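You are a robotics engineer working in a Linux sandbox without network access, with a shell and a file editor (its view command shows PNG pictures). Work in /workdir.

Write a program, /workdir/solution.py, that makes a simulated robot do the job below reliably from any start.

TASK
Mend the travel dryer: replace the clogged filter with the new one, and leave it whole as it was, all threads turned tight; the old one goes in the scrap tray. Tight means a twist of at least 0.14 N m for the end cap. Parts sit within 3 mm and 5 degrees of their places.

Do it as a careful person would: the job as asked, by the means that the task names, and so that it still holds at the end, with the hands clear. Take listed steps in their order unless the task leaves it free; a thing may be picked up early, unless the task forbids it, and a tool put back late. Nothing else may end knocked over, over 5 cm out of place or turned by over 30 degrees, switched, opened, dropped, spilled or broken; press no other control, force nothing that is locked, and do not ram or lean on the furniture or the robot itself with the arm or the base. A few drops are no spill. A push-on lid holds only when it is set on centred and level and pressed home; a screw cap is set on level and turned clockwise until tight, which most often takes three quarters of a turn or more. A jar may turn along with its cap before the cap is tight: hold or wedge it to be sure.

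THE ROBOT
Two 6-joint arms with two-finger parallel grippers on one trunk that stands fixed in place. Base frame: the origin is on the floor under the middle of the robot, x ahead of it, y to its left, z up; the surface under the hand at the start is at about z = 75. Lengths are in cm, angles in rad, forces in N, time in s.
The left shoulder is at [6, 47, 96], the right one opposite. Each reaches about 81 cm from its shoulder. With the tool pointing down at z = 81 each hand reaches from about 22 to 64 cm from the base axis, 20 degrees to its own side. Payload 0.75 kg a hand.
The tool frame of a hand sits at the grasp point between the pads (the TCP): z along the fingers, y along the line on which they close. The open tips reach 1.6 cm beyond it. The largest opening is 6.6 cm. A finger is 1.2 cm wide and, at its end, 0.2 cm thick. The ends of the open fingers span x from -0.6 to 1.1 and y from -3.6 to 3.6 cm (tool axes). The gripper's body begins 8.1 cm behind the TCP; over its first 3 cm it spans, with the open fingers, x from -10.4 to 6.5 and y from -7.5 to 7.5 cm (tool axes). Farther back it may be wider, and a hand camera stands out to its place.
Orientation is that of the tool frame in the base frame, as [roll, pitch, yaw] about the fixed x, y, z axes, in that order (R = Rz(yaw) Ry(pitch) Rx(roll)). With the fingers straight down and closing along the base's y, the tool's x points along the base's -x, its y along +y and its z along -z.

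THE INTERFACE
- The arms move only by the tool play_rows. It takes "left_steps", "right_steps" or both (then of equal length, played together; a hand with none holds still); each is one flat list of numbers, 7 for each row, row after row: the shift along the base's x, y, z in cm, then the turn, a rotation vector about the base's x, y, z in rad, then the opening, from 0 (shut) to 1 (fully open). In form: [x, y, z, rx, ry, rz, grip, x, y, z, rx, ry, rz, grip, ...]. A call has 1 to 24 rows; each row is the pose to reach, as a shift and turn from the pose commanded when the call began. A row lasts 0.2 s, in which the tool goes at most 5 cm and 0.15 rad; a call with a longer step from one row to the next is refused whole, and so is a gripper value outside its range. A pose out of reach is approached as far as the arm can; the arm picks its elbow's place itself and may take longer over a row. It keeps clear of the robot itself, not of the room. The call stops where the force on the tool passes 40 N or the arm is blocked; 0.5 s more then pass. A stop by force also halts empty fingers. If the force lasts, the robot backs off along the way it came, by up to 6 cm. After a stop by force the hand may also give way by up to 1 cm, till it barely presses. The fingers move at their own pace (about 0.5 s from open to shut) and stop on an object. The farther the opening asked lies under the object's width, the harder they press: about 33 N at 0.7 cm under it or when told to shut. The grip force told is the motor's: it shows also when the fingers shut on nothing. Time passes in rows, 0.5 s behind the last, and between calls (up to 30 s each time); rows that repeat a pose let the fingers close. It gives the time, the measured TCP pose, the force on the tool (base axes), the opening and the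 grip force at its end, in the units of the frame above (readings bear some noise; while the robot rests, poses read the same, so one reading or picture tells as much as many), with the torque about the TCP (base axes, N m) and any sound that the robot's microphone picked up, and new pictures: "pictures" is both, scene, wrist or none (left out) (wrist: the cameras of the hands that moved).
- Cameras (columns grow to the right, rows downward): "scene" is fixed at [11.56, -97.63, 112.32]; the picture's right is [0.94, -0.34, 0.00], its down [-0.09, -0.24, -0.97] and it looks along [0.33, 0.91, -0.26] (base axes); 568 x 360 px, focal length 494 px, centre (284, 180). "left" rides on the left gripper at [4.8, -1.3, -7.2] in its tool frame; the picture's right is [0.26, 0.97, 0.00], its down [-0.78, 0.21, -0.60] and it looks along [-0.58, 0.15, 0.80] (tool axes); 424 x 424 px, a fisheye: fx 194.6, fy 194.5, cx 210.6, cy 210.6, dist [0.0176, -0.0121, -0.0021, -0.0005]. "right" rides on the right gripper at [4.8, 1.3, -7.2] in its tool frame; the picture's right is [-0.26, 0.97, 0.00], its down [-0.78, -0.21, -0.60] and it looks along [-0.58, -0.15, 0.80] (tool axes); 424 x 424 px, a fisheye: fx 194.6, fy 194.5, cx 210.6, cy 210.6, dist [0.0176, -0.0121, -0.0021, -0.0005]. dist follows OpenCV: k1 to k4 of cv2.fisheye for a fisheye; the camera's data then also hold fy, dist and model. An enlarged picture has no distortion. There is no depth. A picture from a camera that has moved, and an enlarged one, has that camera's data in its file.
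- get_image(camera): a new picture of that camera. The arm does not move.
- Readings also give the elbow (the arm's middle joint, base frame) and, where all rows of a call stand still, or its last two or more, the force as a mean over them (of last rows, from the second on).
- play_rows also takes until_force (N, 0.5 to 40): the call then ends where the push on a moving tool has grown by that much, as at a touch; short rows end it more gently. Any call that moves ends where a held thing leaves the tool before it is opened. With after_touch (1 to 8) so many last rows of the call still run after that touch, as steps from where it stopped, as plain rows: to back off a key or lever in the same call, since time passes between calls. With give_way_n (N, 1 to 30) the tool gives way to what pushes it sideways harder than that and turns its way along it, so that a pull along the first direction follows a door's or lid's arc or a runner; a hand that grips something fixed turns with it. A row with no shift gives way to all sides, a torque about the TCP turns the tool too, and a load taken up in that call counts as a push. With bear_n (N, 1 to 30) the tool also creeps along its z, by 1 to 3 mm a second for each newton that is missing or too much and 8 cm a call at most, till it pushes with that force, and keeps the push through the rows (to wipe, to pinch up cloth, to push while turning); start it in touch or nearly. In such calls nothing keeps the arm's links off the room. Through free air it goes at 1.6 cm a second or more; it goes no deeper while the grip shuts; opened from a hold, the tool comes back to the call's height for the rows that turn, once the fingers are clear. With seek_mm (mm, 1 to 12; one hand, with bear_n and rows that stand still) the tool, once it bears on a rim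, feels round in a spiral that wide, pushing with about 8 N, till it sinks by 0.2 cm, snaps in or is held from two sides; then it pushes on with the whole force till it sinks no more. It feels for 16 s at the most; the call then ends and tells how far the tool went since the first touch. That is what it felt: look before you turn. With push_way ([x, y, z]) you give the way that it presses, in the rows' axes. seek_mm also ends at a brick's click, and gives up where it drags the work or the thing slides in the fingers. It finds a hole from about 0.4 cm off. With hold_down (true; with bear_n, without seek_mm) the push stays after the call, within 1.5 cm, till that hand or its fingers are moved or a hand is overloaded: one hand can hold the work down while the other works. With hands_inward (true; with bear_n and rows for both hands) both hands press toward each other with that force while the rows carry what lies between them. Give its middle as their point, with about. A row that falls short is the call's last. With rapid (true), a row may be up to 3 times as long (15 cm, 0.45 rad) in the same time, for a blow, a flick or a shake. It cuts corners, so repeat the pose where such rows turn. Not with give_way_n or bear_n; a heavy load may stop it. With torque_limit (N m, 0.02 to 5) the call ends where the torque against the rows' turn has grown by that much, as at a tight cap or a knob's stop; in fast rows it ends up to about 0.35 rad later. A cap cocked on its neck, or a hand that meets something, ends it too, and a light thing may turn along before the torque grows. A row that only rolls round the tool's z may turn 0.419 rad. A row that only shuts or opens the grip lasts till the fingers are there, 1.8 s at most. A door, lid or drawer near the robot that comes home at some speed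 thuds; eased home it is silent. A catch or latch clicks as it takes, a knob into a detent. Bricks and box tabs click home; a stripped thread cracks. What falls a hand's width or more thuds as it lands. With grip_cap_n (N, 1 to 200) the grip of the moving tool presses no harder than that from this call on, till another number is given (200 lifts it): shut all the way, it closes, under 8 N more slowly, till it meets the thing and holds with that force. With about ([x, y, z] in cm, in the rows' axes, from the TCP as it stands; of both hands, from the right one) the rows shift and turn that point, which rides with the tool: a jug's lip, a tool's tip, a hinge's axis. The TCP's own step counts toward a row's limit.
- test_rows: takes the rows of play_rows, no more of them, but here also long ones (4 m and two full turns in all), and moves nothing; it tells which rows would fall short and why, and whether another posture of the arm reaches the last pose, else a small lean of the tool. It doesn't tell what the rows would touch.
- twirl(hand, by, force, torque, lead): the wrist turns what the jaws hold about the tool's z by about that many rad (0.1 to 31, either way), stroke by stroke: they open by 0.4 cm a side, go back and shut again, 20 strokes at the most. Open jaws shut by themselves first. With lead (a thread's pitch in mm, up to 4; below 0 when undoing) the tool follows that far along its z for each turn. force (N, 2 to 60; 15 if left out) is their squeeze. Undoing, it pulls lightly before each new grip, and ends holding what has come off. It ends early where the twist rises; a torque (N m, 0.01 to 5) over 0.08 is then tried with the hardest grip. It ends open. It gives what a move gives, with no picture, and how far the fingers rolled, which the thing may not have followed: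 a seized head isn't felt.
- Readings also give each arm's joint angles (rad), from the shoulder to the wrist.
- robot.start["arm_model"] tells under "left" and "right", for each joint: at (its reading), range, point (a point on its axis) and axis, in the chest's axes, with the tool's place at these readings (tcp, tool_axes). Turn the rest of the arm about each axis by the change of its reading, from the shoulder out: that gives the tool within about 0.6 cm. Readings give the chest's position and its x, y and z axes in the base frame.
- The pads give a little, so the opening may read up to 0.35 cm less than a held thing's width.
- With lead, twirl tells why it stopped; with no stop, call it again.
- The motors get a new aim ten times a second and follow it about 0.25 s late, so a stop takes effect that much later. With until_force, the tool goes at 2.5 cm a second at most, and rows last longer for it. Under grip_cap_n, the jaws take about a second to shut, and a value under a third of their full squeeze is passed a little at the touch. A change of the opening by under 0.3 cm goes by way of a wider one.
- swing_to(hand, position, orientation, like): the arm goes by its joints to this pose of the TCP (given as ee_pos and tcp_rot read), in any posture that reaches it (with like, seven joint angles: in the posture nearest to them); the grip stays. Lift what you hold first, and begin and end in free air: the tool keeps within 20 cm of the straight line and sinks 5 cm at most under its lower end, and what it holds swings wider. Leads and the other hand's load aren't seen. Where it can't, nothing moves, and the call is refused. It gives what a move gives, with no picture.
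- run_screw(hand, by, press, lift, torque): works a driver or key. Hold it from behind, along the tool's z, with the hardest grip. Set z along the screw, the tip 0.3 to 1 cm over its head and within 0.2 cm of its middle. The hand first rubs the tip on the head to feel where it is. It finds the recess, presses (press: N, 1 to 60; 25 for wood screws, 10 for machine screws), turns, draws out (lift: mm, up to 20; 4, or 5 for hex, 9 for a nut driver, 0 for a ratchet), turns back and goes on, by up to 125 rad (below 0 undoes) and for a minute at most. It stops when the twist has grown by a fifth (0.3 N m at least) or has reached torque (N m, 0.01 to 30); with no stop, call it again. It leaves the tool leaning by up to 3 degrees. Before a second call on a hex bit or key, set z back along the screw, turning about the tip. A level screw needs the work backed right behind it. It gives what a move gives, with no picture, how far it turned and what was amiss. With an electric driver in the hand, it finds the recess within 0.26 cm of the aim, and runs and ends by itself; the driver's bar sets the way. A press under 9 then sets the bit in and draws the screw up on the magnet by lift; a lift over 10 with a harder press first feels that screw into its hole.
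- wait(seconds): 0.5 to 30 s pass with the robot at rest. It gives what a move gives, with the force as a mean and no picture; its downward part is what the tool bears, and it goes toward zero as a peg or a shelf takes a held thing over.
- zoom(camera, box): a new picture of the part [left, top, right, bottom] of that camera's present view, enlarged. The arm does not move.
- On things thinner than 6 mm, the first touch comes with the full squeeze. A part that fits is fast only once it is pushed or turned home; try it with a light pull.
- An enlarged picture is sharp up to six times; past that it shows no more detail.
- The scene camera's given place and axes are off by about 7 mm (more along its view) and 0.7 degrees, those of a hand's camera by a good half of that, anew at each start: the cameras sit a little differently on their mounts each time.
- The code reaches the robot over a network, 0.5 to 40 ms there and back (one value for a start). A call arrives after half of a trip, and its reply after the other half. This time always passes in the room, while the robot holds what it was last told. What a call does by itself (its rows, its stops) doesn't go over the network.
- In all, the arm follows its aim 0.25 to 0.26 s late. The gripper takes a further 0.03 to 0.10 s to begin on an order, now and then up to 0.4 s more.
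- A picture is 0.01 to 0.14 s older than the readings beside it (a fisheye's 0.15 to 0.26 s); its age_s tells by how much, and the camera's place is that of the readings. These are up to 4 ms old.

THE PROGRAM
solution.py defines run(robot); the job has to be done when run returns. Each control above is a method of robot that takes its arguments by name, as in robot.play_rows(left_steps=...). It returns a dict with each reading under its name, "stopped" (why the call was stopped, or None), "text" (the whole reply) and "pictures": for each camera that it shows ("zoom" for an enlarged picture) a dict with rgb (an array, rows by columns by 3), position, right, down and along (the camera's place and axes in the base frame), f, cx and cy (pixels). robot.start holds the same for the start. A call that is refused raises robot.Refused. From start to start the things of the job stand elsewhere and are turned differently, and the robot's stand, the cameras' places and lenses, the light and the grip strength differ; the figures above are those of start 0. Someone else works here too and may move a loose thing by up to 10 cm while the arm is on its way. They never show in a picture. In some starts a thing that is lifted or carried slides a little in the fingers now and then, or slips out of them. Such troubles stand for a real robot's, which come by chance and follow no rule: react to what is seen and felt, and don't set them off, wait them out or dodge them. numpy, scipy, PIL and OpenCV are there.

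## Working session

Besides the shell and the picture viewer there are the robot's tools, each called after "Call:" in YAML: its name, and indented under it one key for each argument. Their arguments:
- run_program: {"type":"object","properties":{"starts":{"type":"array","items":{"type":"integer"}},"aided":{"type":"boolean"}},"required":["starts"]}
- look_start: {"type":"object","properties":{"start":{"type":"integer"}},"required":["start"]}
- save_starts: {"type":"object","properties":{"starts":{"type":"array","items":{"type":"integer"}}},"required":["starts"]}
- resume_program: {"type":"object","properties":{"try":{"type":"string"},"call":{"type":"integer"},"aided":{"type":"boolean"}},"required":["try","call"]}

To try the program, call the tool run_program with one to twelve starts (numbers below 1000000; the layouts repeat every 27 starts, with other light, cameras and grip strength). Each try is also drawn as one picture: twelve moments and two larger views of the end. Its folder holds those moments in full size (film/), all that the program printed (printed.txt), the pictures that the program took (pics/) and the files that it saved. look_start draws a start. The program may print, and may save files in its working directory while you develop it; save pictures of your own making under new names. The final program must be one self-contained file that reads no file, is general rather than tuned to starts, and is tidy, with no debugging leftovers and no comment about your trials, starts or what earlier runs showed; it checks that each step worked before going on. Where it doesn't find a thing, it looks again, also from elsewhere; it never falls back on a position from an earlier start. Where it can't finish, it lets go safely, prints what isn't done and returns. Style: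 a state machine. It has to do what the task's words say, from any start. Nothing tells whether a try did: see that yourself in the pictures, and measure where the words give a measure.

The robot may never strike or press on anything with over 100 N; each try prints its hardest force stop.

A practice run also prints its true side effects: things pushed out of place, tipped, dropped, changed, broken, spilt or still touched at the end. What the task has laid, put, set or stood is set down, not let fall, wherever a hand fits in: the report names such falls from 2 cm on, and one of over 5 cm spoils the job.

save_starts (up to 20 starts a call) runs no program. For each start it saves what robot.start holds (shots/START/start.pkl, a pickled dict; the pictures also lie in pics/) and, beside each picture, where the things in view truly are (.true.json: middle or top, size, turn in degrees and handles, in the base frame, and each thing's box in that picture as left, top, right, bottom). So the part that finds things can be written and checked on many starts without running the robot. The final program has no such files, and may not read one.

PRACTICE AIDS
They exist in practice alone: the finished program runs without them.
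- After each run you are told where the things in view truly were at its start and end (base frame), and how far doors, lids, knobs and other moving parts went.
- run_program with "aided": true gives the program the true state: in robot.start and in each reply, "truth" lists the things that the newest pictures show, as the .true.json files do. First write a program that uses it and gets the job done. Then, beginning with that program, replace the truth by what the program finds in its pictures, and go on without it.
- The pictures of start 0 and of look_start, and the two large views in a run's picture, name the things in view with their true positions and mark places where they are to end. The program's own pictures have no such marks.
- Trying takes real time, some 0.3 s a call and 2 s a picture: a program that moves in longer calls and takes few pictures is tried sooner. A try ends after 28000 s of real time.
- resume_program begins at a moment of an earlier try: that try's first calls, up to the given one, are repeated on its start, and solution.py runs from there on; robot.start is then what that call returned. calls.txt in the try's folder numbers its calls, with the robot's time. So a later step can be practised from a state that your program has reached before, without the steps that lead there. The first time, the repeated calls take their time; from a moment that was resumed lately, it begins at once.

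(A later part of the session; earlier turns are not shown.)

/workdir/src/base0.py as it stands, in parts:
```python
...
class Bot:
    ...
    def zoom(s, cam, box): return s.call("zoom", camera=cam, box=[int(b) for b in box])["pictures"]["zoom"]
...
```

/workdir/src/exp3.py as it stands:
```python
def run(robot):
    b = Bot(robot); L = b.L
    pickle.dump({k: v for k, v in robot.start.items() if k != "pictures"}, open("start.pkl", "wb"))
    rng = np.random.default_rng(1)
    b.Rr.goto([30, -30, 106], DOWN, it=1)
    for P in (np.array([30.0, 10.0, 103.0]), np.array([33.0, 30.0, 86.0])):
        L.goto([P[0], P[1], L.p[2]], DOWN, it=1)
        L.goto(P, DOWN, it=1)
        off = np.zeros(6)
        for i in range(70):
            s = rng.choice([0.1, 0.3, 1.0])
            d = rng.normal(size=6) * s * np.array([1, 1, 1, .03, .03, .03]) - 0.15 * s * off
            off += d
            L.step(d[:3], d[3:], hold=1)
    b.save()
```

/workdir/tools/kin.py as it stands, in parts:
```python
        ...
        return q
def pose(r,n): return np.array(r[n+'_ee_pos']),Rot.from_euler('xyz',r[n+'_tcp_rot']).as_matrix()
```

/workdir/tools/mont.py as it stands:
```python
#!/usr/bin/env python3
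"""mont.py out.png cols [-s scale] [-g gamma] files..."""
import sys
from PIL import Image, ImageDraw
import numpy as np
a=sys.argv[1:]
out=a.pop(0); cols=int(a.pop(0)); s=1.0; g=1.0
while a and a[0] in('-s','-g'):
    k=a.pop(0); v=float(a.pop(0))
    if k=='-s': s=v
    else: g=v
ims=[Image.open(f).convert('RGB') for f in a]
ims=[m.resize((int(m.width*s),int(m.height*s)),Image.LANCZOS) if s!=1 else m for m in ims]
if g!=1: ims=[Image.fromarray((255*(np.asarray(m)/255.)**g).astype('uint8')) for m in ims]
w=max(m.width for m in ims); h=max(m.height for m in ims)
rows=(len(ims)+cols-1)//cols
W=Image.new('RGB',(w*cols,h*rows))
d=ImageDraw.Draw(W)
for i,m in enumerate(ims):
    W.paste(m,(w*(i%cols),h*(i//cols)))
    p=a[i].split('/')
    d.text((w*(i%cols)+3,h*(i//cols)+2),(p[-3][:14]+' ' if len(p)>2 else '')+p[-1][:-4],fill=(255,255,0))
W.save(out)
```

Call:
run_program:
  starts: [0]

```text
start 0: the program ran to its end; ended at 15 s after 20 calls; force stops 0; side effects: none; picture: runs/008_start0/film.png
truly, at the start (base frame, cm): cordless travel dryer middle [28.4, 1.4, 83.4], turned -80.0 degrees; new filter middle [37.6, 24.1, 76.5], turned -123.0 degrees; end cap middle [27.7, 5.2, 92.5], turned -80.0 degrees; scrap tray top [39.0, -20.8, 75.4], turned -61.0 degrees; scrap tray middle [39.0, -20.8, 76.4], turned -61.0 degrees; old toothbrush middle [51.0, -3.5, 75.8], turned -10.0 degrees; brush-cleaning rake middle [50.1, 3.0, 75.7], turned 10.0 degrees; sponge middle [50.0, 20.0, 76.6]
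truly, at the end (base frame, cm): cordless travel dryer middle [28.4, 1.4, 83.4], turned -80.0 degrees; new filter middle [37.6, 24.1, 76.5], turned -123.0 degrees; end cap middle [27.7, 5.2, 92.5], turned -80.0 degrees; scrap tray top [39.0, -20.8, 75.4], turned -61.0 degrees; scrap tray middle [39.0, -20.8, 76.4], turned -61.0 degrees; sponge middle [50.0, 20.0, 76.6]; brush-cleaning rake middle [50.1, 3.0, 75.7], turned 10.0 degrees; lilac hairbrush middle [55.6, 11.0, 76.4], turned 3.0 degrees; old toothbrush middle [51.0, -3.5, 75.8], turned -10.0 degrees; dryer leaflet middle [66.5, -28.5, 88.3], turned -90.0 degrees
               t=5.7 l p=[ 32.13  14.96 111.66] tilt=[  0.8 -51.2  -1. ] F=[ 3.2 -6.8  1.6] T=[0.15 0.12 0.01] w=6.62 gf=0.1 stop=None
               t=7.5 l p=[ 32.11  14.98 111.63] tilt=[  0.5 -51.3  -0.8] F=[ 2.7 -6.7  1.4] T=[0.13 0.12 0.04] w=4.02 gf=0.0 stop=None
               t=9.3 l p=[ 32.06  15.13 111.64] tilt=[  0.7 -51.3  -0.7] F=[-0.7 -0.5 -1.9] T=[-0.07 -0.08 -0.06] w=1.3 gf=0.1 stop=None
               t=10.9 r p=[ 32.05 -24.91 112.08] tilt=[ -0.1 -51.2   0.9] F=[1.7 3.  0.4] T=[-0.09  0.07 -0.02] w=6.62 gf=0.0 stop=None
               t=12.7 r p=[ 32.06 -24.91 112.09] tilt=[ -0.  -51.2   0.6] F=[2.  2.6 1.7] T=[-0.06  0.08  0.  ] w=3.98 gf=0.1 stop=None
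               t=14.5 r p=[ 32.03 -24.89 112.14] tilt=[  0.3 -51.3   0.7] F=[2.5 2.4 1.5] T=[0.03 0.03 0.11] w=1.32 gf=0.1 stop=None
```

```bash
cd /workdir; r=$(ls -d runs/* | tail -1); ls $r/pics/*.png; tools/mont.py /tmp/m.png 2 -s 2 -g 0.5 $(ls $r/pics/*.png | grep -v /000 | sed -n '1,4p')
```

```text
runs/008_start0/pics/000_left.png
runs/008_start0/pics/000_right.png
runs/008_start0/pics/000_scene.png
runs/008_start0/pics/005_zoom.png
runs/008_start0/pics/006_left.png
runs/008_start0/pics/008_zoom.png
runs/008_start0/pics/009_left.png
runs/008_start0/pics/011_zoom.png
runs/008_start0/pics/012_left.png
runs/008_start0/pics/015_zoom.png
runs/008_start0/pics/016_right.png
runs/008_start0/pics/018_zoom.png
runs/008_start0/pics/019_right.png
runs/008_start0/pics/021_zoom.png
runs/008_start0/pics/022_right.png
```

View /tmp/m.png

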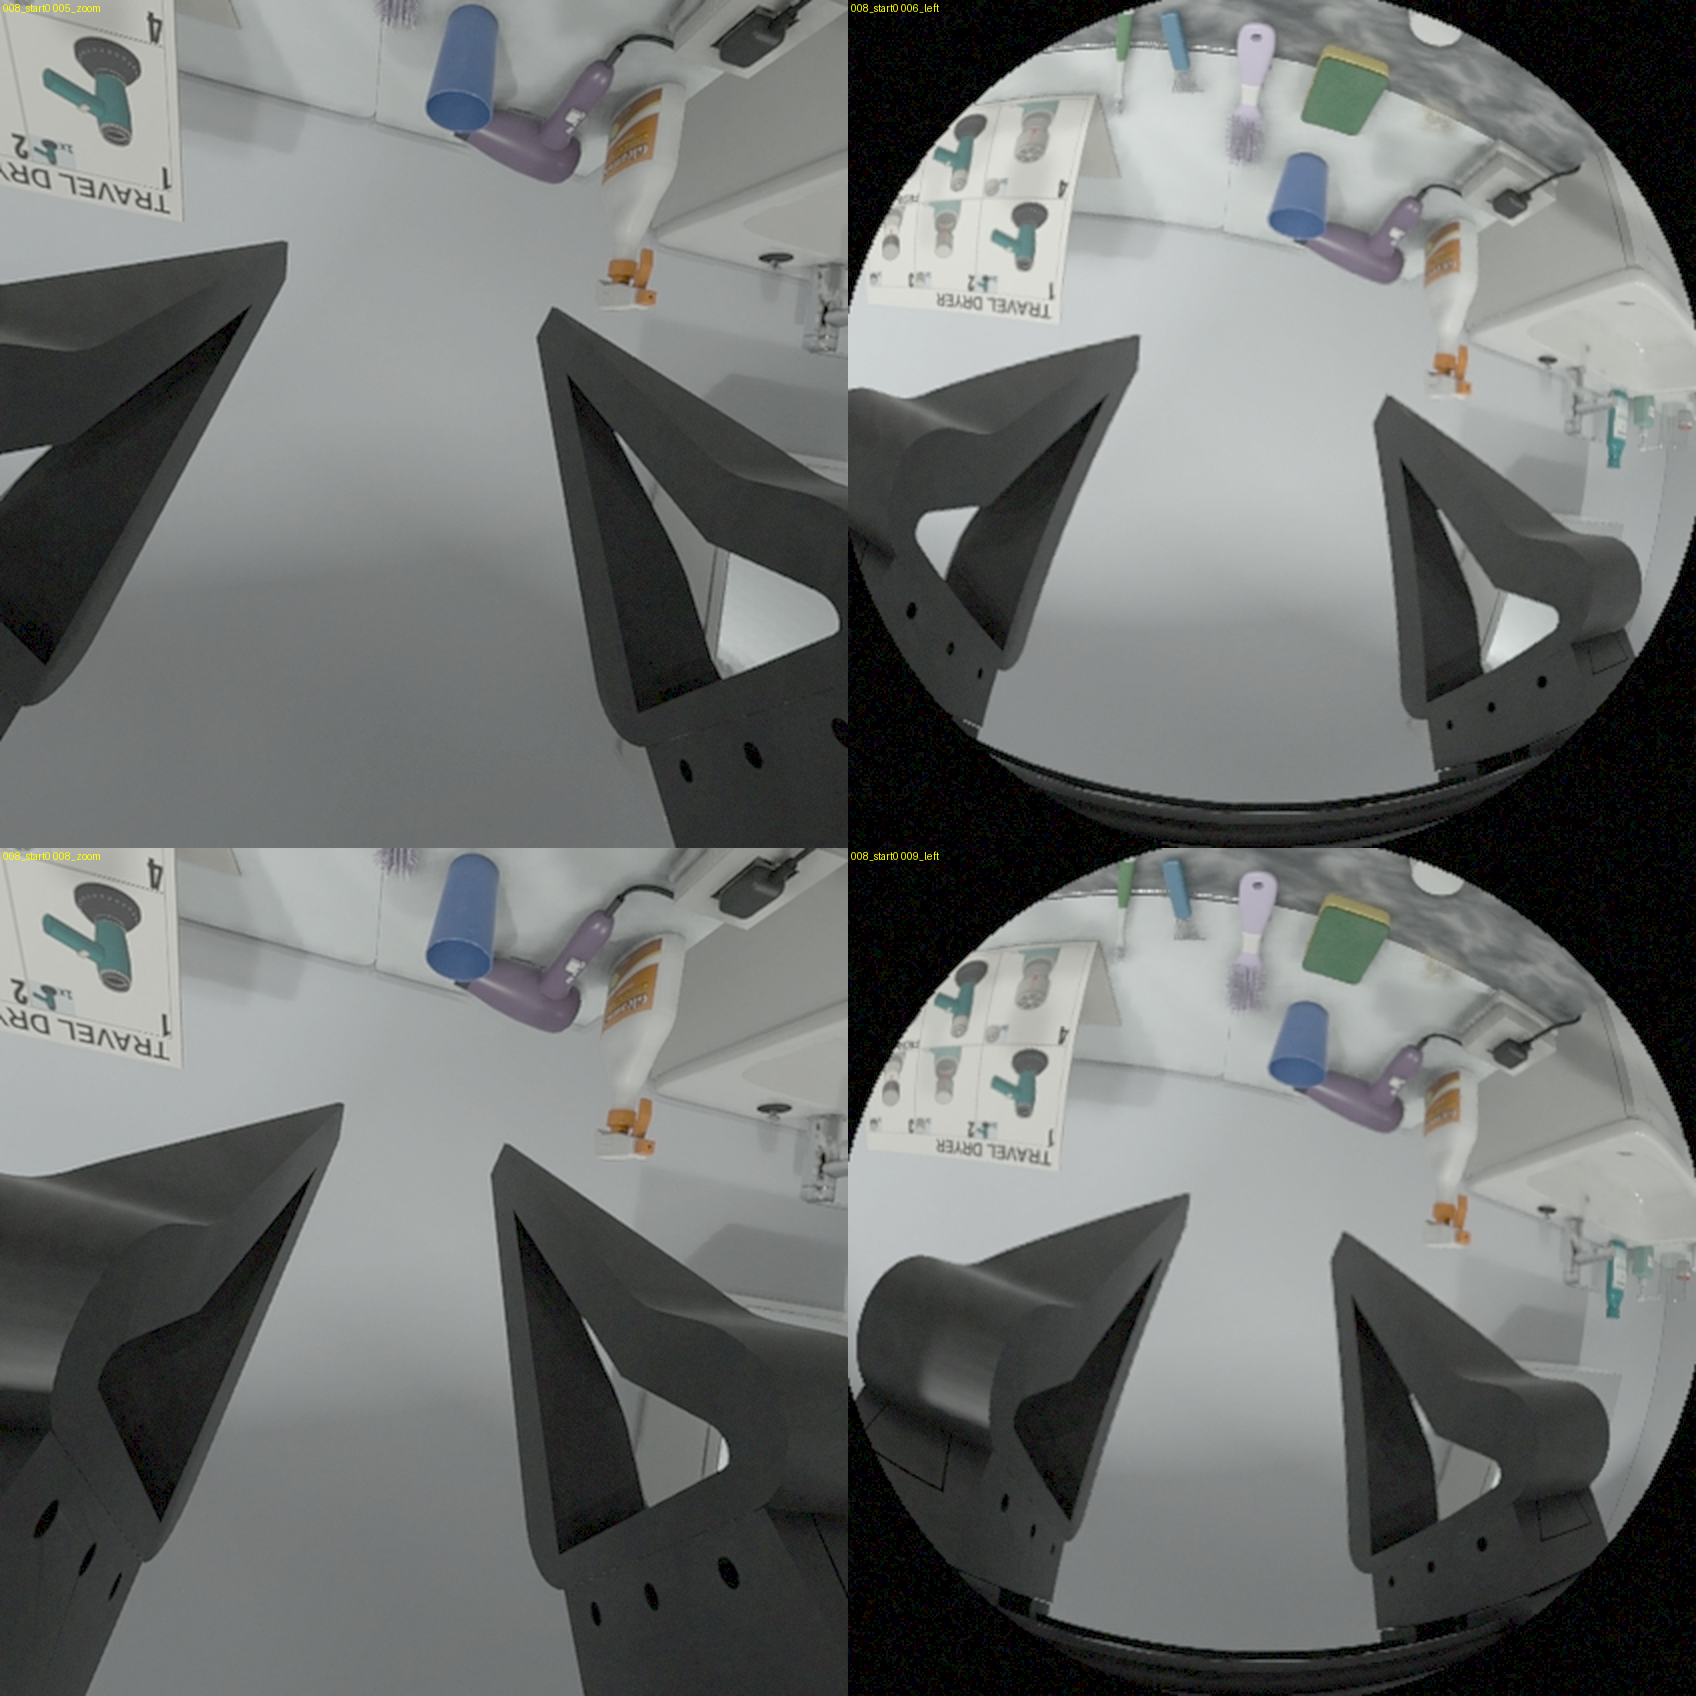

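```bash
cd /workdir; cat > tools/vis0.py <<'EOF'
import numpy as np, cv2, json, pickle, glob
from scipy.spatial.transform import Rotation as Rot
np.set_printoptions(precision=3, suppress=True, linewidth=200)
def rv(v): return Rot.from_rotvec(v).as_matrix()
def vr(R): return Rot.from_matrix(R).as_rotvec()
def unit(v): return v/np.linalg.norm(v,axis=-1,keepdims=True)
def loadpic(f):
    d=json.load(open(f[:-4]+'.json')); d={k:(np.array(v) if isinstance(v,list) else v) for k,v in d.items()}
    d['rgb']=cv2.imread(f)[:,:,::-1].copy(); return d
def pose(r,n): return np.array(r[n+'_ee_pos']),Rot.from_euler('xyz',r[n+'_tcp_rot']).as_matrix()
def mount(r,n):
    p,R=pose(r,n); c=r['pictures'][n]
    return R.T@(c['position']-p), Rot.from_matrix(R.T@np.c_[c['right'],c['down'],c['along']]).as_matrix()
def proj(pic,X):
    if 'dist' in pic and pic.get('model')=='fisheye':
        r=np.hypot(X[...,0],X[...,1])+1e-9; th=np.arctan2(r,X[...,2]); k=pic['dist']; t2=th*th
        s=th*(1+t2*(k[0]+t2*(k[1]+t2*(k[2]+t2*k[3]))))/r
    else: s=1/X[...,2]
    return np.stack([pic['f']*s*X[...,0]+pic['cx']-.5,pic.get('fy',pic['f'])*s*X[...,1]+pic['cy']-.5],-1)
def gray(pic,s=0.8): return cv2.GaussianBlur(pic['rgb'].astype(np.float32).mean(2),(0,0),s)
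def edges(g,uv,n,L,pol=1):
    s=np.arange(-L-.5,L+.51,.5); P=(uv[:,None]+s[None,:,None]*n[:,None]).astype(np.float32)
    pr=cv2.remap(g,P[...,0],P[...,1],cv2.INTER_LINEAR,borderMode=cv2.BORDER_REPLICATE)
    d=(pr[:,2:]-pr[:,:-2]); d=np.abs(d) if pol==0 else d*pol
    i=np.clip(d.argmax(1),1,d.shape[1]-2); k=np.arange(len(d)); a,b,c=d[k,i-1],d[k,i],d[k,i+1]
    off=s[1:-1][i]+.25*np.clip((a-c)/(a-2*b+c-1e-6),-2,2)
    return off,b
EOF
cat > tools/fitfinger.py <<'EOF'
import sys; sys.path.insert(0,'tools')
from vis0 import *
from scipy.optimize import least_squares
S=[pickle.load(open(f'shots/{i}/start.pkl','rb')) for i in range(27)]
M={n:(np.mean([mount(s,n)[0] for s in S],0),Rot.from_matrix([mount(s,n)[1] for s in S]).mean().as_matrix()) for n in('left','right')}
print({n:(M[n][0],vr(M[n][1])) for n in M}, np.std([mount(s,'left')[0] for s in S],0))
obs=[]
R='runs/008_start0/pics/'
for f,n,w in(('005','left',6.62),('008','left',4.02),('011','left',1.3),('015','right',6.62),('018','right',3.98),('021','right',1.32)):
    obs.append((loadpic(R+f+'_zoom.png'),n,w,0 if n=='left' else 1))
for i,s in enumerate(S):
    for j,n in enumerate(('left','right')): obs.append((s['pictures'][n],n,6.62,2*i+j))
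G=[gray(o[0]) for o in obs]
# model: A(x,y) at z=-4 ; B(x,y,z) ; C(x,y,z); D(x,y) at z=-1.2 
m0=np.array([-1.3,0, -.38,0,1.6, .38,0,1.6, .38,.2, 1.0,1.5])
def segs(m,w):
    A=[m[0],m[1],-4];B=m[2:5];C=m[5:8];C2=[m[8],m[9],1.4];D=[m[10],m[11],-1.2]
    out=[]
    for sg in(1,-1):
        for (a,b,k) in((A,B,14),(B,C,5),(C2,D,12)):
            a=np.array(a);b=np.array(b);t=np.linspace(.15 if k==5 else .05,.85 if k==5 else .95,k)[:,None]
            P=(a+(b-a)*t+[0,w/2,0])*[1,sg,1]; T=np.tile(unit(b-a)*[1,sg,1]*sg,(k,1)); out.append(np.c_[P,T])
    return np.vstack(out)
def pr(o,m,c):
    pic,n,w,k=o; t,Rm=M[n]; Rm=rv(c[3:])@Rm; X=segs(m,w)
    uv=proj(pic,(X[:,:3]-t-c[:3])@Rm); u2=proj(pic,(X[:,:3]+.01*X[:,3:]-t-c[:3])@Rm); T=unit(u2-uv)
    return uv,np.c_[T[:,1],-T[:,0]]
m=m0.copy(); C=np.zeros((54,6))
def draw(idx):
    ims=[]
    for i in idx:
        o=obs[i]; im=cv2.resize((255*(o[0]['rgb'][:,:,::-1]/255.)**.6).astype('uint8'),None,fx=1.3,fy=1.3); uv,n=pr(o,m,C[o[3]])
        for p,q in zip(uv,n): cv2.line(im,tuple(((p+.5)*1.3).astype(int)),tuple(((p+.5+4*q)*1.3).astype(int)),(0,0,255))
        ims.append(im[80:480])
    cv2.imwrite('/tmp/m.png',np.vstack([np.hstack(ims[:3]),np.hstack(ims[3:])]))
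for it,L in enumerate((16,12,8,6,4,3,2,2)):
    use=range(6) if it<3 else range(len(obs))
    if it==3:
        for i in range(8,len(obs)):
            o=obs[i]
            for LL in(12,8,5):
                uv,n=pr(o,m,C[o[3]]); off,st=edges(G[i],uv,n,LL); tg=uv+off[:,None]*n
                C[o[3]]=least_squares(lambda c:np.r_[((pr(o,m,c)[0]-tg)*n).sum(1)*(st>4),c[:3]/.25*.5,c[3:]/.004*.5],C[o[3]],loss='soft_l1').x
    T={}
    for i in use:
        uv,n=pr(obs[i],m,C[obs[i][3]]); off,st=edges(G[i],uv,n,L); T[i]=(uv+off[:,None]*n,n,np.clip(st/12,0,1)*(st>3))
    for k in range(3):
        N=12+54*6; H=np.zeros((N,N)); g=np.zeros(N); rs=[]
        for i in use:
            o=obs[i]; tg,n,w=T[i]; x=np.r_[m,C[o[3]]]
            f=lambda x:((pr(o,x[:12],x[12:])[0]-tg)*n).sum(1)
            r=f(x); J=np.array([(f(x+1e-4*e)-r)/1e-4 for e in np.eye(18)]).T
            W=w/(1+(r/(L/4))**2)/.3**2; ix=np.r_[np.arange(12),12+6*o[3]+np.arange(6)]
            H[np.ix_(ix,ix)]+=J.T@(J*W[:,None]); g[ix]+=J.T@(W*r); rs.append(np.median(np.abs(r)))
        sg=np.r_[[1,.3,1,.02,.3,1,.02,.3,1,1,1,1],np.tile([.25]*3+[.004]*3,54)]; x=np.r_[m-m0,C.ravel()]
        d=-np.linalg.solve(H+np.diag(1/sg**2),g+x/sg**2); m=m+d[:12]; C+=d[12:].reshape(-1,6)
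    print(L,m,np.round(rs[:6],2),np.round(np.max(rs),2))
print('mean',C.mean(0),'std',C.std(0),'max',abs(C).max(0)); print(C[:2]); print(C[0::2].mean(0),C[1::2].mean(0))
draw([0,1,2,3,12,19])
EOF
python3 tools/fitfinger.py
```

```text
{'left': (array([ 4.797, -1.305, -7.202]), array([-0.544, -0.419,  1.264])), 'right': (array([ 4.835,  1.248, -7.146]), array([-0.448, -0.582,  1.759]))} [0.092 0.118 0.063]
16 [-2.171  0.412 -0.288  0.001  2.173 -0.48   0.006  2.382  0.893  0.625  1.431  1.752] [0.23 0.24 0.44 0.29 0.29 0.29] 0.44
12 [-2.316  0.592 -0.205 -0.009  1.556 -0.86   0.     1.481  0.737  0.187  1.239  1.365] [0.12 0.12 0.17 0.12 0.31 0.19] 0.31
8 [-2.257  0.546 -0.26  -0.007  1.487  0.38   0.     1.6    0.696  0.174  1.202  1.347] [0.13 0.1  0.14 0.15 0.26 0.15] 0.26
6 [-2.326  0.57  -0.275  0.004  1.752  0.799  0.013  1.843  0.772  0.375  1.315  1.451] [0.11 0.14 0.15 0.08 0.26 0.14] 0.59
4 [-2.34   0.573 -0.269  0.     1.775  0.69   0.012  1.8    0.781  0.37   1.312  1.478] [0.08 0.14 0.12 0.08 0.27 0.15] 0.28
3 [-2.348  0.577 -0.267 -0.     1.785  0.133  0.008  1.801  0.785  0.367  1.313  1.479] [0.09 0.14 0.17 0.08 0.25 0.12] 0.25
2 [-2.347  0.576 -0.274  0.003  1.776  0.3    0.005  1.799  0.784  0.367  1.313  1.478] [0.05 0.12 0.14 0.09 0.29 0.13] 0.29
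2 [-2.347  0.576 -0.273  0.002  1.779  0.584  0.006  1.812  0.784  0.366  1.312  1.481] [0.06 0.12 0.13 0.08 0.29 0.14] 0.29
mean [ 0.     0.079 -0.006  0.    -0.    -0.   ] std [0.35  0.215 0.442 0.003 0.002 0.004] max [0.835 0.614 1.04  0.008 0.007 0.011]
[[ 0.418  0.125  0.289  0.006  0.003 -0.006]
 [-0.351  0.311  0.576 -0.003 -0.003  0.   ]]
[-0.057  0.033  0.069 -0.    -0.    -0.002] [ 0.057  0.125 -0.081  0.     0.     0.001]
```

View /tmp/m.png

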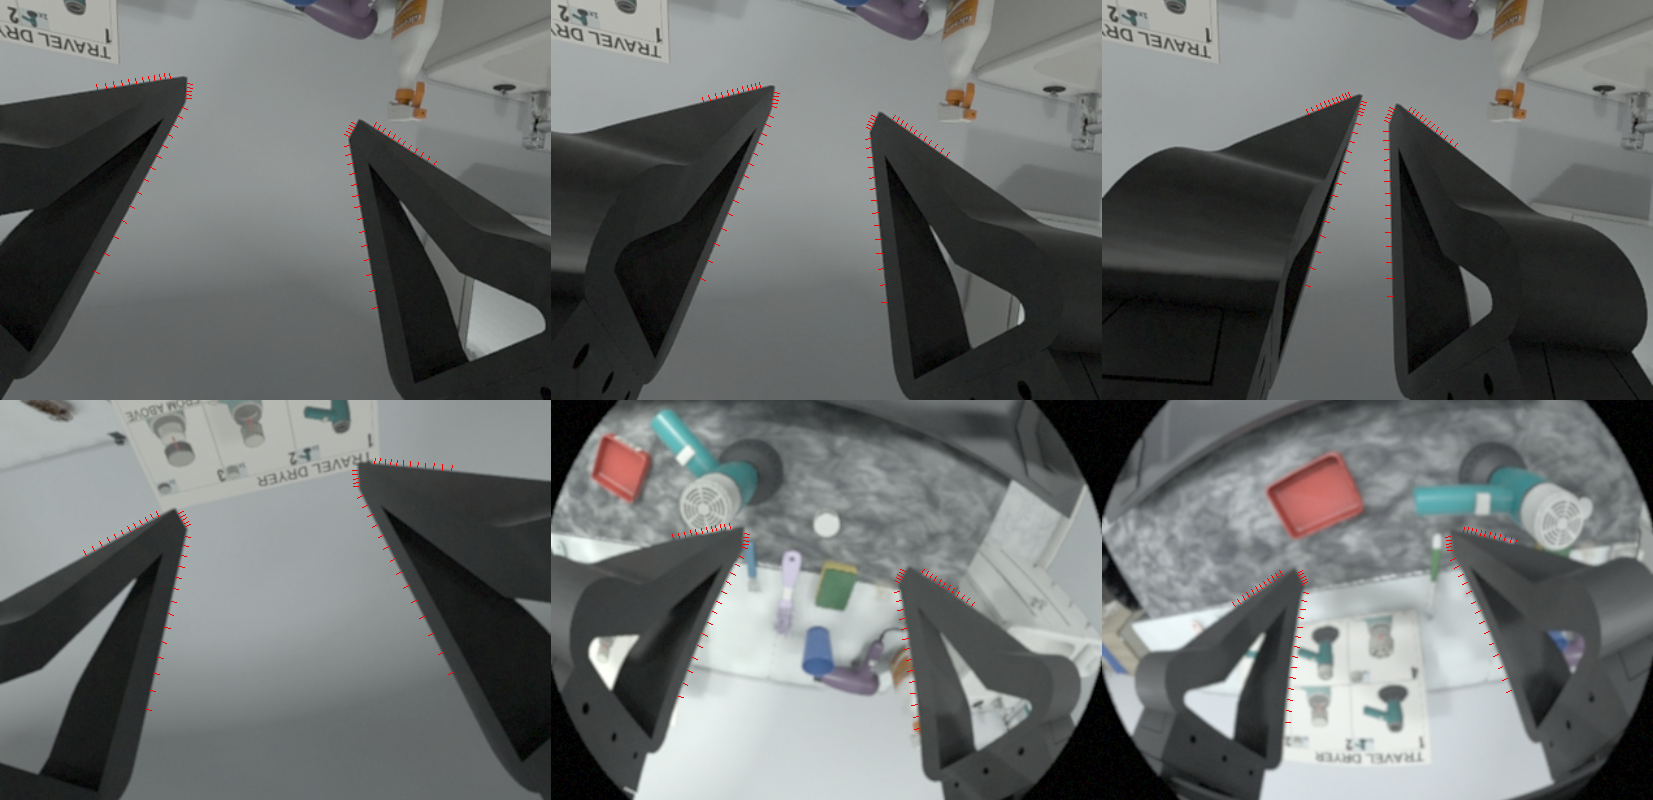

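```bash
cd /workdir; cat > /tmp/a.py <<'EOF'
import sys; sys.path.insert(0,'tools')
from vis0 import *
from scipy.optimize import least_squares
S=[pickle.load(open(f'shots/{i}/start.pkl','rb')) for i in range(6)]
for s in S: print([ (mount(s,n)[0],vr(mount(s,n)[1])) for n in('left','right')])
LOG={n:r for n,name,kw,r in pickle.load(open('runs/005_start0/log.pkl','rb'))}
fs=sorted(glob.glob('runs/005_start0/pics/*zoom.png'))[:-2]
ns=[n for n,name,kw,r in pickle.load(open('runs/005_start0/log.pkl','rb')) if name=='zoom'][:-2]
t0,R0=np.array([4.797,-1.305,-7.202]),rv([-0.544,-0.419,1.264])
c=np.array([0.418,0.125,0.289,0.006,0.003,-0.006]); t0=t0+c[:3]; R0=rv(c[3:])@R0
# radial profile of the first picture
def ring(x,r,z=0,N=72):
    a=np.arange(N)*2*np.pi/N; R=rv([x[3],x[4],0]); return x[:3]+np.c_[r*np.cos(a),r*np.sin(a),-z+0*a]@R.T
def P(pic,X): return proj(pic,(X-t0)@R0)
pic=loadpic(fs[0]); g=gray(pic)
d=R0@np.array([(759-568-pic['cx'])/pic['f'],(287-pic['cy'])/pic['f'],1]); x=np.r_[t0+d/d[2]*(4.7-t0[2]),0,0]; print(x)
from scipy.optimize import minimize
def prof(pic,g,x,rs):
    uv=np.array([P(pic,ring(x,r)) for r in rs]).astype(np.float32); return cv2.remap(g,uv[...,0],uv[...,1],cv2.INTER_LINEAR)
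rs=np.arange(.3,2.6,.03)
x=minimize(lambda y:-prof(pic,g,np.r_[y[:2],x[2],y[2:]],rs).mean(1).var(),[x[0],x[1],0,0],method='Powell').x.tolist(); x=np.array(x[:2]+[4.7]+x[2:]); print(x)
rs=np.arange(0,3.3,.05); print(np.c_[rs,prof(pic,g,x,rs).mean(1)].T.round(2))
EOF
python3 /tmp/a.py
```

```text
[(array([ 4.67 , -1.224, -7.218]), array([-0.546, -0.419,  1.264])), (array([ 4.807,  1.147, -7.176]), array([-0.449, -0.581,  1.76 ]))]
[(array([ 4.866, -1.143, -7.202]), array([-0.545, -0.417,  1.266])), (array([ 4.714,  1.3  , -7.187]), array([-0.449, -0.58 ,  1.761]))]
[(array([ 4.714, -1.263, -7.235]), array([-0.545, -0.42 ,  1.262])), (array([ 4.763,  1.171, -7.164]), array([-0.447, -0.583,  1.758]))]
[(array([ 4.812, -1.09 , -7.188]), array([-0.543, -0.419,  1.263])), (array([ 4.662,  1.27 , -7.129]), array([-0.448, -0.583,  1.76 ]))]
[(array([ 4.761, -1.424, -7.216]), array([-0.543, -0.418,  1.265])), (array([ 4.936,  1.275, -7.146]), array([-0.448, -0.582,  1.758]))]
[(array([ 4.7  , -1.202, -7.232]), array([-0.542, -0.418,  1.266])), (array([ 4.777,  1.176, -7.17 ]), array([-0.448, -0.582,  1.759]))]
[ 0.103 -0.733  4.7    0.     0.   ]
[-0.005 -0.69   4.7    0.023 -0.007]
[[  0.     0.05   0.1    0.15   0.2    0.25   0.3    0.35   0.4    0.45   0.5    0.55   0.6    0.65   0.7    0.75   0.8    0.85   0.9    0.95   1.     1.05   1.1    1.15   1.2    1.25   1.3    1.35
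    1.4    1.45   1.5    1.55   1.6    1.65   1.7    1.75   1.8    1.85   1.9    1.95   2.     2.05   2.1    2.15   2.2    2.25   2.3    2.35   2.4    2.45   2.5    2.55   2.6    2.65   2.7    2.75
    2.8    2.85   2.9    2.95   3.     3.05   3.1    3.15   3.2    3.25]
 [156.12 156.21 156.34 156.29 156.37 156.41 156.47 156.55 156.61 156.62 156.54 156.43 156.74 154.81 121.61  67.51  49.25  51.49  81.66 136.72 155.72 155.74 154.66 126.37  70.49  48.67  49.38  75.99
  131.79 154.68 155.12 154.53 130.4   74.61  49.29  48.44  71.07 126.15 153.6  155.05 154.8  134.75  78.71  49.99  47.8   65.89 120.27 150.61 152.71 152.44 152.47 152.18 148.31 140.23 133.66 125.59
  118.27 114.17 110.81 106.99 102.64  95.65  91.11  89.89  88.81  87.51]]
```

```bash
cd /workdir; cat > tools/capfit0.py <<'EOF'
import sys; sys.path.insert(0,'tools')
from vis0 import *
from scipy.optimize import least_squares, minimize
RINGS=np.array([.82,1.27,1.72,2.17])
def ring(x,r,z=0,N=72):
    a=np.arange(N)*2*np.pi/N; R=rv([x[3],x[4],0]); return x[:3]+np.c_[r*np.cos(a),r*np.sin(a),-z+0*a]@R.T
def fitcap(pic,t0,R0,x,rings=RINGS,span=1.0):
    g=gray(pic); P=lambda X: proj(pic,(X-t0)@R0)
    def samp(X):
        uv=P(X).astype(np.float32).reshape(len(X),-1,2); return cv2.remap(g,uv[...,0],uv[...,1],cv2.INTER_LINEAR)
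    D=np.array([[a,b,c] for a in np.arange(-span,span,.1) for b in np.arange(-span,span,.1) for c in(-1,-.5,0,.5,1)])
    dark=np.vstack([ring(x,r,N=24) for r in rings]); lite=np.vstack([ring(x,r+.225,N=24) for r in rings])
    sc=samp(lite+D[:,None]).mean(1)-samp(dark+D[:,None]).mean(1); x=x.copy(); x[:3]+=D[sc.argmax()]
    for it in range(4):
        T=[]
        for r in rings:
            uv=P(ring(x,r)); n=P(ring(x,r+.105))-uv; w=np.linalg.norm(n,axis=1); n/=w[:,None]; L=max(1.5,round(w.mean()))
            o1,s1=edges(g,uv+w[:,None]*n,n,L,1); o2,s2=edges(g,uv-w[:,None]*n,n,L,-1); s=np.minimum(s1,s2)
            T.append((uv+n*((o1+o2)/2)[:,None],n,s>.7*np.median(s)))
        f=lambda x:np.concatenate([(((P(ring(x,r))-t)*n).sum(1))[ok] for r,(t,n,ok) in zip(rings,T)])
        o=least_squares(f,x,loss='soft_l1',f_scale=.2); x=o.x
    return x,o.fun.std(),np.sqrt(np.diag(np.linalg.inv(o.jac.T@o.jac)))*o.fun.std(),[ (((P(ring(x,r))-t)*n).sum(1))[ok].mean() for r,(t,n,ok) in zip(rings,T)]
if __name__=='__main__':
    LG=pickle.load(open('runs/005_start0/log.pkl','rb'))
    fs=sorted(glob.glob('runs/005_start0/pics/*zoom.png'))[:-2]
    rs=[r for n,name,kw,r in LG if name=='zoom'][:-2]
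    t0,R0=np.array([4.797,-1.305,-7.202]),rv([-0.544,-0.419,1.264])
    c=np.array([0.418,0.125,0.289,0.006,0.003,-0.006]); t0=t0+c[:3]; R0=rv(c[3:])@R0
    for f,r in zip(fs,rs):
        pic=loadpic(f); p,R=pose(r,'left')
        x,e,sd,rr=fitcap(pic,t0,R0,np.array([0,-.5,4.7,0,0.]))
        ax=R@rv([x[3],x[4],0])[:,2]
        print(f[-12:-9],'mount',R.T@(pic['position']-p),'tool',x[:3].round(2),np.degrees(x[3:]).round(1),'world',(p+R@x[:3]).round(2),np.degrees(-ax[:2]).round(1),'%.2f'%e,np.degrees(sd[3:]).round(2),np.round(rr,2))
EOF
python3 tools/capfit0.py
```

```text
007 mount [ 4.688 -1.276 -7.221] tool [ 0.01 -0.69  4.67] [ 1.6 -0.9] world [27.58  4.72 94.21] [-0.6  1. ] 0.12 [0.09 0.08] [ 0.17  0.07 -0.01 -0.09]
014 mount [ 4.651 -1.246 -7.24 ] tool [ 0.1  -0.44  4.75] [ 1.7 -0.8] world [27.61  4.7  94.14] [-0.7  1.1] 0.13 [0.1  0.09] [ 0.17  0.08 -0.   -0.1 ]
022 mount [ 4.681 -1.271 -7.203] tool [ 0.14 -0.4   4.7 ] [ 1.6 -0.7] world [27.6   4.72 94.16] [-0.4  1.1] 0.12 [0.09 0.08] [ 0.16  0.08 -0.01 -0.09]
030 mount [ 4.654 -1.26  -7.204] tool [-0.14 -0.88  3.98] [ 2.4 -1.1] world [27.59  4.74 94.2 ] [-0.6  1.1] 0.12 [0.09 0.08] [ 0.17  0.08 -0.01 -0.11]
038 mount [ 4.668 -1.267 -7.226] tool [-0.05 -0.7   4.53] [ 2.  -0.9] world [27.63  4.71 94.2 ] [-0.6  1.2] 0.12 [0.09 0.09] [ 0.16  0.09 -0.01 -0.1 ]
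046 mount [ 4.656 -1.275 -7.182] tool [-0.03 -0.61  5.17] [ 1.9 -0.8] world [27.61  4.68 94.19] [-0.5  1.2] 0.12 [0.09 0.09] [ 0.15  0.08 -0.   -0.1 ]
054 mount [ 4.694 -1.235 -7.209] tool [ 0.05 -0.42  4.89] [ 1.5 -0.6] world [27.62  4.71 94.13] [-0.5  1.1] 0.11 [0.08 0.08] [ 0.15  0.07  0.   -0.09]
057 mount [ 4.724 -1.352 -7.233] tool [ 0.33 -0.28  4.54] [1.7 0.6] world [27.52  4.75 94.16] [-0.4  1.3] 0.12 [0.09 0.08] [ 0.18  0.08 -0.01 -0.09]
061 mount [ 4.748 -1.397 -7.204] tool [ 0.51 -0.11  4.81] [1.1 1.5] world [27.52  4.77 94.26] [-0.6  1.4] 0.12 [0.09 0.08] [ 0.17  0.08 -0.   -0.09]
064 mount [ 4.724 -1.162 -7.198] tool [ 0.04 -0.48  4.96] [ 0.2 -2.6] world [27.88  4.72 93.53] [-1.2  1. ] 0.12 [0.1  0.14] [ 0.16  0.1  -0.01 -0.09]
068 mount [ 4.795 -1.1   -7.218] tool [-0.53 -0.4   4.96] [-0.5 -1.1] world [27.47  4.54 94.17] [-0.8  1. ] 0.12 [0.09 0.08] [ 0.16  0.08 -0.01 -0.09]
071 mount [ 4.669 -1.237 -7.22 ] tool [-0.07 -0.3   5.71] [1.5 0.4] world [27.49  4.43 93.83] [-0.3  1.8] 0.12 [0.09 0.09] [ 0.15  0.06 -0.   -0.09]
```

```bash
cd /workdir; cat > src/a_geom.py <<'EOF'
import math

import cv2
import numpy as np
from scipy.spatial.transform import Rotation

UP = np.array([0.0, 0.0, 1.0])
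TOOL_DOWN = np.diag([-1.0, 1.0, -1.0])
FULL_OPENING = 6.62


class Trouble(Exception):
    """A step did not work and cannot be put right."""


def turn(vector):
    return Rotation.from_rotvec(vector).as_matrix()


def turn_vector(matrix):
    return Rotation.from_matrix(matrix).as_rotvec()


def norm(vector):
    return float(np.linalg.norm(vector))


def unit(vectors):
    return vectors / (np.linalg.norm(vectors, axis=-1, keepdims=True) + 1e-12)


def swing(a, b):
    """Rotation vector of the shortest turn from direction a to direction b."""
    across = np.cross(unit(a), unit(b))
    return unit(across) * math.atan2(norm(across), float(unit(a) @ unit(b)))


def degrees_between(a, b):
    return math.degrees(norm(swing(a, b)))


def heading(angle):
    return np.array([math.cos(angle), math.sin(angle), 0.0])


def pointing_down(yaw):
    return turn(UP * yaw) @ TOOL_DOWN


def wrap(angle):
    return (angle + math.pi) % (2 * math.pi) - math.pi


EOF
cat > src/b_arm.py <<'EOF'
class Link:
    """The connection to the robot, with its newest readings."""

    def __init__(self, robot):
        self.robot = robot
        self.readings = dict(robot.start)

    def call(self, control, **arguments):
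        reply = getattr(self.robot, control)(**arguments)
        self.readings.update(reply)
        return reply


class Arm:
    """One arm. Its moves make up for the play that friction gives each joint."""

    JOINTS = [0, 1, 3, 4, 5, 6]
    PLAY = np.array([4.2, 10.0, 7.0, 1.5, 1.0, 5.0]) * 1e-3

    def __init__(self, link, side):
        self.link, self.side = link, side
        model = link.readings["arm_model"][side]
        chest = np.array(link.readings["chest position"])
        chest_axes = np.array(link.readings["chest axes"]).T
        self.zero = np.array(model["at"])[self.JOINTS]
        self.limits = np.array(model["range"])[self.JOINTS]
        self.points = chest + np.array(model["point"])[self.JOINTS] @ chest_axes.T
        self.axes = unit(np.array(model["axis"])[self.JOINTS] @ chest_axes.T)
        self.tcp = chest + chest_axes @ model["tcp"]
        self.tool_axes = turn(turn_vector(chest_axes @ np.array(model["tool_axes"]).T))
        self.slack = np.zeros(6)
        self.grip = 1.0

    def reading(self, name):
        return np.array(self.link.readings[f"{self.side}_{name}"], float)

    @property
    def position(self):
        return self.reading("ee_pos")

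    @property
    def rotation(self):
        return Rotation.from_euler("xyz", self.reading("tcp_rot")).as_matrix()

    @property
    def angles(self):
        return self.reading("joint angles")[self.JOINTS]

    @property
    def opening(self):
        return float(self.reading("gripper_width"))

    def forward(self, angles):
        """Position, rotation and Jacobian of the tool at these joint angles."""
        rotation, shift, axes, points = np.eye(3), np.zeros(3), [], []
        for axis, point, joint in zip(self.axes, self.points, turn(self.axes * (angles - self.zero)[:, None])):
            axes.append(rotation @ axis)
            points.append(rotation @ point + shift)
            shift = shift + rotation @ (point - joint @ point)
            rotation = rotation @ joint
        position = rotation @ self.tcp + shift
        jacobian = np.vstack([np.cross(axes, position - points).T, np.transpose(axes)])
        return position, rotation @ self.tool_axes, jacobian

    def inverse(self, position, rotation, angles, rounds=4):
        weight = np.array([0.03, 0.03, 0.03, 1, 1, 1])
        for _ in range(rounds):
            here, turned, jacobian = self.forward(angles)
            error = np.r_[position - here, turn_vector(rotation @ turned.T)] * weight
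            jacobian = jacobian * weight[:, None]
            step = np.linalg.solve(jacobian.T @ jacobian + 1e-4 * np.eye(6), jacobian.T @ error)
            angles = angles + step / max(1.0, abs(step).max() / 0.4)
        return angles

    def play(self, rows, **options):
        flat = [float(value) for row in rows for value in (*row, self.grip)]
        return self.link.call("play_rows", **{self.side + "_steps": flat}, **options)

    def glide(self, position, rotation, pace=3.0, **options):
        """One straight move; it ends with each joint in the middle of its play."""
        start, turned = self.position, self.rotation
        shift, spin = position - start, turn_vector(rotation @ turned.T)
        count = min(20, max(1, math.ceil(norm(shift) / pace), math.ceil(norm(spin) / 0.1)))
        share = min(1.0, 3.8 * count / (norm(shift) + 1e-9), 0.11 * count / (norm(spin) + 1e-9))
        first = angles = self.inverse(start, turned, self.angles)
        slack, taken_up = self.slack, self.forward(angles)[2] @ self.slack

        def row(part, lead):
            lead = lead - taken_up
            return [*(shift * part + lead[:3]), *turn_vector(turn(lead[3:]) @ turn(spin * part))]

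        rows = []
        for part in np.arange(1, count + 1) * share / count:
            ahead = self.inverse(start + shift * part, turn(spin * part) @ turned, angles, 3)
            slack = np.clip(slack + (ahead - angles) * self.PLAY / 1e-3, -self.PLAY, self.PLAY)
            angles, jacobian = ahead, self.forward(ahead)[2]
            rows.append(row(part, jacobian @ slack))
        reply = self.play(rows + [rows[-1]] * 3 + [row(share, np.zeros(6))], **options)
        missed = angles - self.inverse(self.position, self.rotation, angles)
        self.slack = np.zeros(6)
        self.debug = (angles - first, missed)
        return reply

    def off(self, position, rotation):
        """How far the tool is from a pose, in cm; a degree counts as a millimetre."""
        return max(norm(position - self.position), 0.1 * math.degrees(norm(turn_vector(rotation @ self.rotation.T))))

    def move(self, position, rotation=None, within=0.5, pace=3.0, tries=4):
        """Moves straight to a pose through free air; tells whether it got there."""
        position = np.array(position, float)
        rotation = self.rotation if rotation is None else rotation
        for _ in range(tries):
            if self.off(position, rotation) < within:
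                break
            if self.glide(position, rotation, pace)["stopped"]:
                break
        return self.off(position, rotation) < max(within, 0.5)

    def set_opening(self, opening, **options):
        self.grip = float(np.clip(opening / FULL_OPENING, 0, 1))
        return self.play([[0] * 6] * 3, **options)


EOF
cat > src/dbg.py <<'EOF'
import pickle
np.set_printoptions(precision=2, suppress=True, linewidth=200)
LOG = []
_call = Link.call
def _logged(self, control, **kw):
    out = _call(self, control, **kw)
    LOG.append((len(LOG) + 1, control, kw, {k: v for k, v in self.readings.items() if k not in ("pictures", "arm_model")}))
    return out
Link.call = _logged
def show(a, tag=""):
    r = a.link.readings
    print(f"{tag:12s} #{len(LOG)} t={r['time']:.0f} {a.side[0]} p={a.position} tilt={np.degrees(turn_vector(a.rotation @ TOOL_DOWN.T)).round(1)} F={a.reading('force')} T={a.reading('torque')} w={a.opening} gf={a.reading('gripper_force')} stop={r['stopped']}")
def truth(link, name):
    for t in link.readings["truth"]:
        if t["name"] == name and "centre" in t: return t
def save(**kw): pickle.dump(dict(log=LOG, **kw), open("log.pkl", "wb"))
def said(reply):
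    print("   >>", " | ".join(l for l in reply["text"].split("\n") if not l.startswith(("left_", "right_", "chest", "time", "left joints", "right joints"))))
EOF
cat > src/exp5.py <<'EOF'
def run(robot):
    link = Link(robot); L, R = Arm(link, "left"), Arm(link, "right")
    rng = np.random.default_rng(0)
    R.move([30, -30, 106], TOOL_DOWN)
    D = []
    for P in (np.array([30.0, 10.0, 103.0]), np.array([33.0, 30.0, 86.0])):
        L.move([P[0], P[1], L.position[2]], TOOL_DOWN); L.move(P, TOOL_DOWN)
        for i in range(14):
            G = P + rng.normal(size=3) * rng.choice([0.3, 1.5]); Q = turn(rng.normal(size=3) * 0.01) @ TOOL_DOWN
            e = []
            for k in range(4):
                L.glide(G, Q); e.append(10 * norm(G - L.position)); D.append(L.debug)
            print(np.round(e, 1), L.reading("force"))
    save(D=D)
EOF
cat src/a_geom.py src/b_arm.py src/dbg.py src/exp5.py > solution.py
```

```text
(no output)
```

Call:
run_program:
  starts: [1]

```text
start 1: the program ran to its end; ended at 186 s after 118 calls; force stops 0; side effects: none; picture: runs/009_start1/film.png
truly, at the start (base frame, cm): cordless travel dryer middle [29.1, -0.6, 83.4], turned -128.0 degrees; new filter middle [26.1, 15.6, 76.5], turned -76.0 degrees; end cap middle [31.5, 2.5, 92.5], turned -128.0 degrees; scrap tray top [31.1, -22.4, 75.4], turned -68.0 degrees; scrap tray middle [31.1, -22.4, 76.4], turned -68.0 degrees; brush-cleaning rake middle [50.1, 3.0, 75.7], turned 10.0 degrees; sponge middle [50.0, 20.0, 76.6]; old toothbrush middle [51.0, -3.5, 75.8], turned -10.0 degrees
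truly, at the end (base frame, cm): cordless travel dryer middle [29.1, -0.6, 83.4], turned -128.0 degrees; new filter middle [26.1, 15.6, 76.5], turned -76.0 degrees; end cap middle [31.5, 2.5, 92.5], turned -128.0 degrees; scrap tray top [31.1, -22.4, 75.4], turned -68.0 degrees; sponge middle [50.0, 20.0, 76.6]; hair dryer plug middle [52.8, 42.5, 79.1], turned -90.0 degrees; scrap tray middle [31.1, -22.4, 76.4], turned -68.0 degrees; lilac hairbrush middle [55.6, 11.0, 76.4], turned 3.0 degrees; brush-cleaning rake middle [50.1, 3.0, 75.7], turned 10.0 degrees; plastic cup middle [65.5, 20.0, 80.0], turned -90.0 degrees; spray bottle middle [69.0, 44.5, 88.5], turned 0.0 degrees; old toothbrush middle [51.0, -3.5, 75.8], turned -10.0 degrees; hair dryer cord middle [52.7, 47.9, 50.6]; dryer leaflet middle [66.5, -28.5, 88.3], turned -90.0 degrees
truly, parts that move: spray bottle trigger turns from 0 (shut) to 20 (open) degrees: -0 at the start, -0 to -0 on the way, -0 at the end
[2.  1.4 1.4 0.6] [ 0.4 -2.7  0. ]
[1.1 1.9 2.9 1.1] [-1.8  2.4 -2.1]
[1.  0.9 1.3 0.6] [ 2.5 -3.4  0.8]
[0.4 0.5 1.3 1.6] [-1.2  2.9 -2.4]
[0.8 0.9 0.8 0.5] [-1.   1.2 -1.4]
[2.1 2.9 2.  1.5] [ 0.6 -0.1 -0.5]
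[1.1 2.6 0.7 0.8] [ 1.6 -3.   1.1]
[1.2 2.6 2.1 1. ] [-1.8  3.3 -3. ]
[1.9 0.7 1.2 1.3] [ 1.1  0.  -0.5]
[1.3 2.8 1.5 0.5] [ 0.4  0.6 -1.3]
[1.6 1.8 0.3 1.4] [ 0.6 -1.7 -0.4]
[2.4 1.4 2.  1.2] [ 1.7 -1.3  0.9]
[1.1 1.1 0.8 1.8] [ 2.7 -4.4  2.8]
[0.9 0.7 0.8 0.5] [ 2.4 -3.7  1. ]
[1.3 1.2 0.8 0.6] [ 1.3 -0.8 -0.5]
[1.2 1.8 0.6 1.2] [-1.2  0.1 -1.7]
[1.5 1.6 1.9 1.7] [ 0.6 -0.9 -1.1]
[1.6 2.  1.6 1.5] [ 1.  -1.8 -0.3]
[0.5 1.1 1.6 2.6] [-2.8  0.8 -0.9]
[1.6 1.1 1.4 1.6] [-0.6  0.1 -1.8]
[2.  0.9 2.3 1.1] [ 0.9 -0.6 -0.3]
[2.7 3.2 2.5 0.5] [-2.8  1.4 -1.1]
[2.4 1.8 0.7 1.3] [-3.   1.1 -0.7]
[1.1 1.4 1.9 0.8] [-0.8  1.2 -1.9]
[2.1 1.7 2.6 1.4] [-0.2 -1.2 -1.2]
[0.5 0.5 0.9 2.6] [-0.5 -0.6  0. ]
[2.4 1.6 1.6 1.1] [ 0.9  0.9 -1.5]
[3.6 3.3 0.6 0.5] [ 1.3  0.4 -2.1]
```

```bash
cd /workdir; r=$(ls -d runs/* | tail -1); cat > /tmp/a.py <<'EOF'
import pickle,sys,numpy as np
np.set_printoptions(precision=1, suppress=True, linewidth=200)
D=np.array(pickle.load(open(sys.argv[1]+'/log.pkl','rb'))['D'])*1000
for j in range(6):
    dq,ms=D[:,0,j],D[:,1,j]
    print(j,end=' ')
    for lo,hi in((-999,-10),(-10,-3),(-3,-1),(-1,1),(1,3),(3,10),(10,999)):
        k=(dq>lo)&(dq<=hi)
        print(f'[{lo},{hi}] n{k.sum()} {ms[k].mean():.1f}±{ms[k].std():.1f}',end=' | ')
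    print()
EOF
python3 /tmp/a.py $r 2>/dev/null
```

```text
0 [-999,-10] n11 1.5±1.7 | [-10,-3] n6 0.7±1.3 | [-3,-1] n17 0.3±1.5 | [-1,1] n45 0.0±1.0 | [1,3] n19 -0.6±1.2 | [3,10] n7 -0.5±2.8 | [10,999] n7 -0.8±1.0 | 
1 [-999,-10] n11 2.6±3.1 | [-10,-3] n15 0.7±3.1 | [-3,-1] n20 0.7±2.4 | [-1,1] n21 0.3±1.0 | [1,3] n19 -1.1±2.2 | [3,10] n16 -1.7±2.9 | [10,999] n10 -1.0±3.7 | 
2 [-999,-10] n13 -0.9±3.2 | [-10,-3] n19 2.8±3.2 | [-3,-1] n17 1.4±2.5 | [-1,1] n19 0.3±1.1 | [1,3] n17 -1.0±2.3 | [3,10] n15 -2.5±4.3 | [10,999] n12 -1.4±3.2 | 
3 [-999,-10] n5 1.4±2.9 | [-10,-3] n18 1.3±2.6 | [-3,-1] n19 1.0±1.9 | [-1,1] n25 -0.7±2.4 | [1,3] n22 -0.6±3.1 | [3,10] n20 -1.0±3.0 | [10,999] n3 0.9±1.1 | 
4 [-999,-10] n12 1.3±4.3 | [-10,-3] n19 1.7±2.9 | [-3,-1] n14 1.7±2.1 | [-1,1] n12 -0.4±1.7 | [1,3] n15 -0.3±3.5 | [3,10] n28 -1.8±3.2 | [10,999] n12 -1.4±3.1 | 
5 [-999,-10] n13 1.7±2.8 | [-10,-3] n15 0.8±3.7 | [-3,-1] n13 1.4±3.6 | [-1,1] n25 -0.2±2.2 | [1,3] n15 -2.1±3.2 | [3,10] n21 0.2±2.6 | [10,999] n10 -1.4±3.7 | 
```

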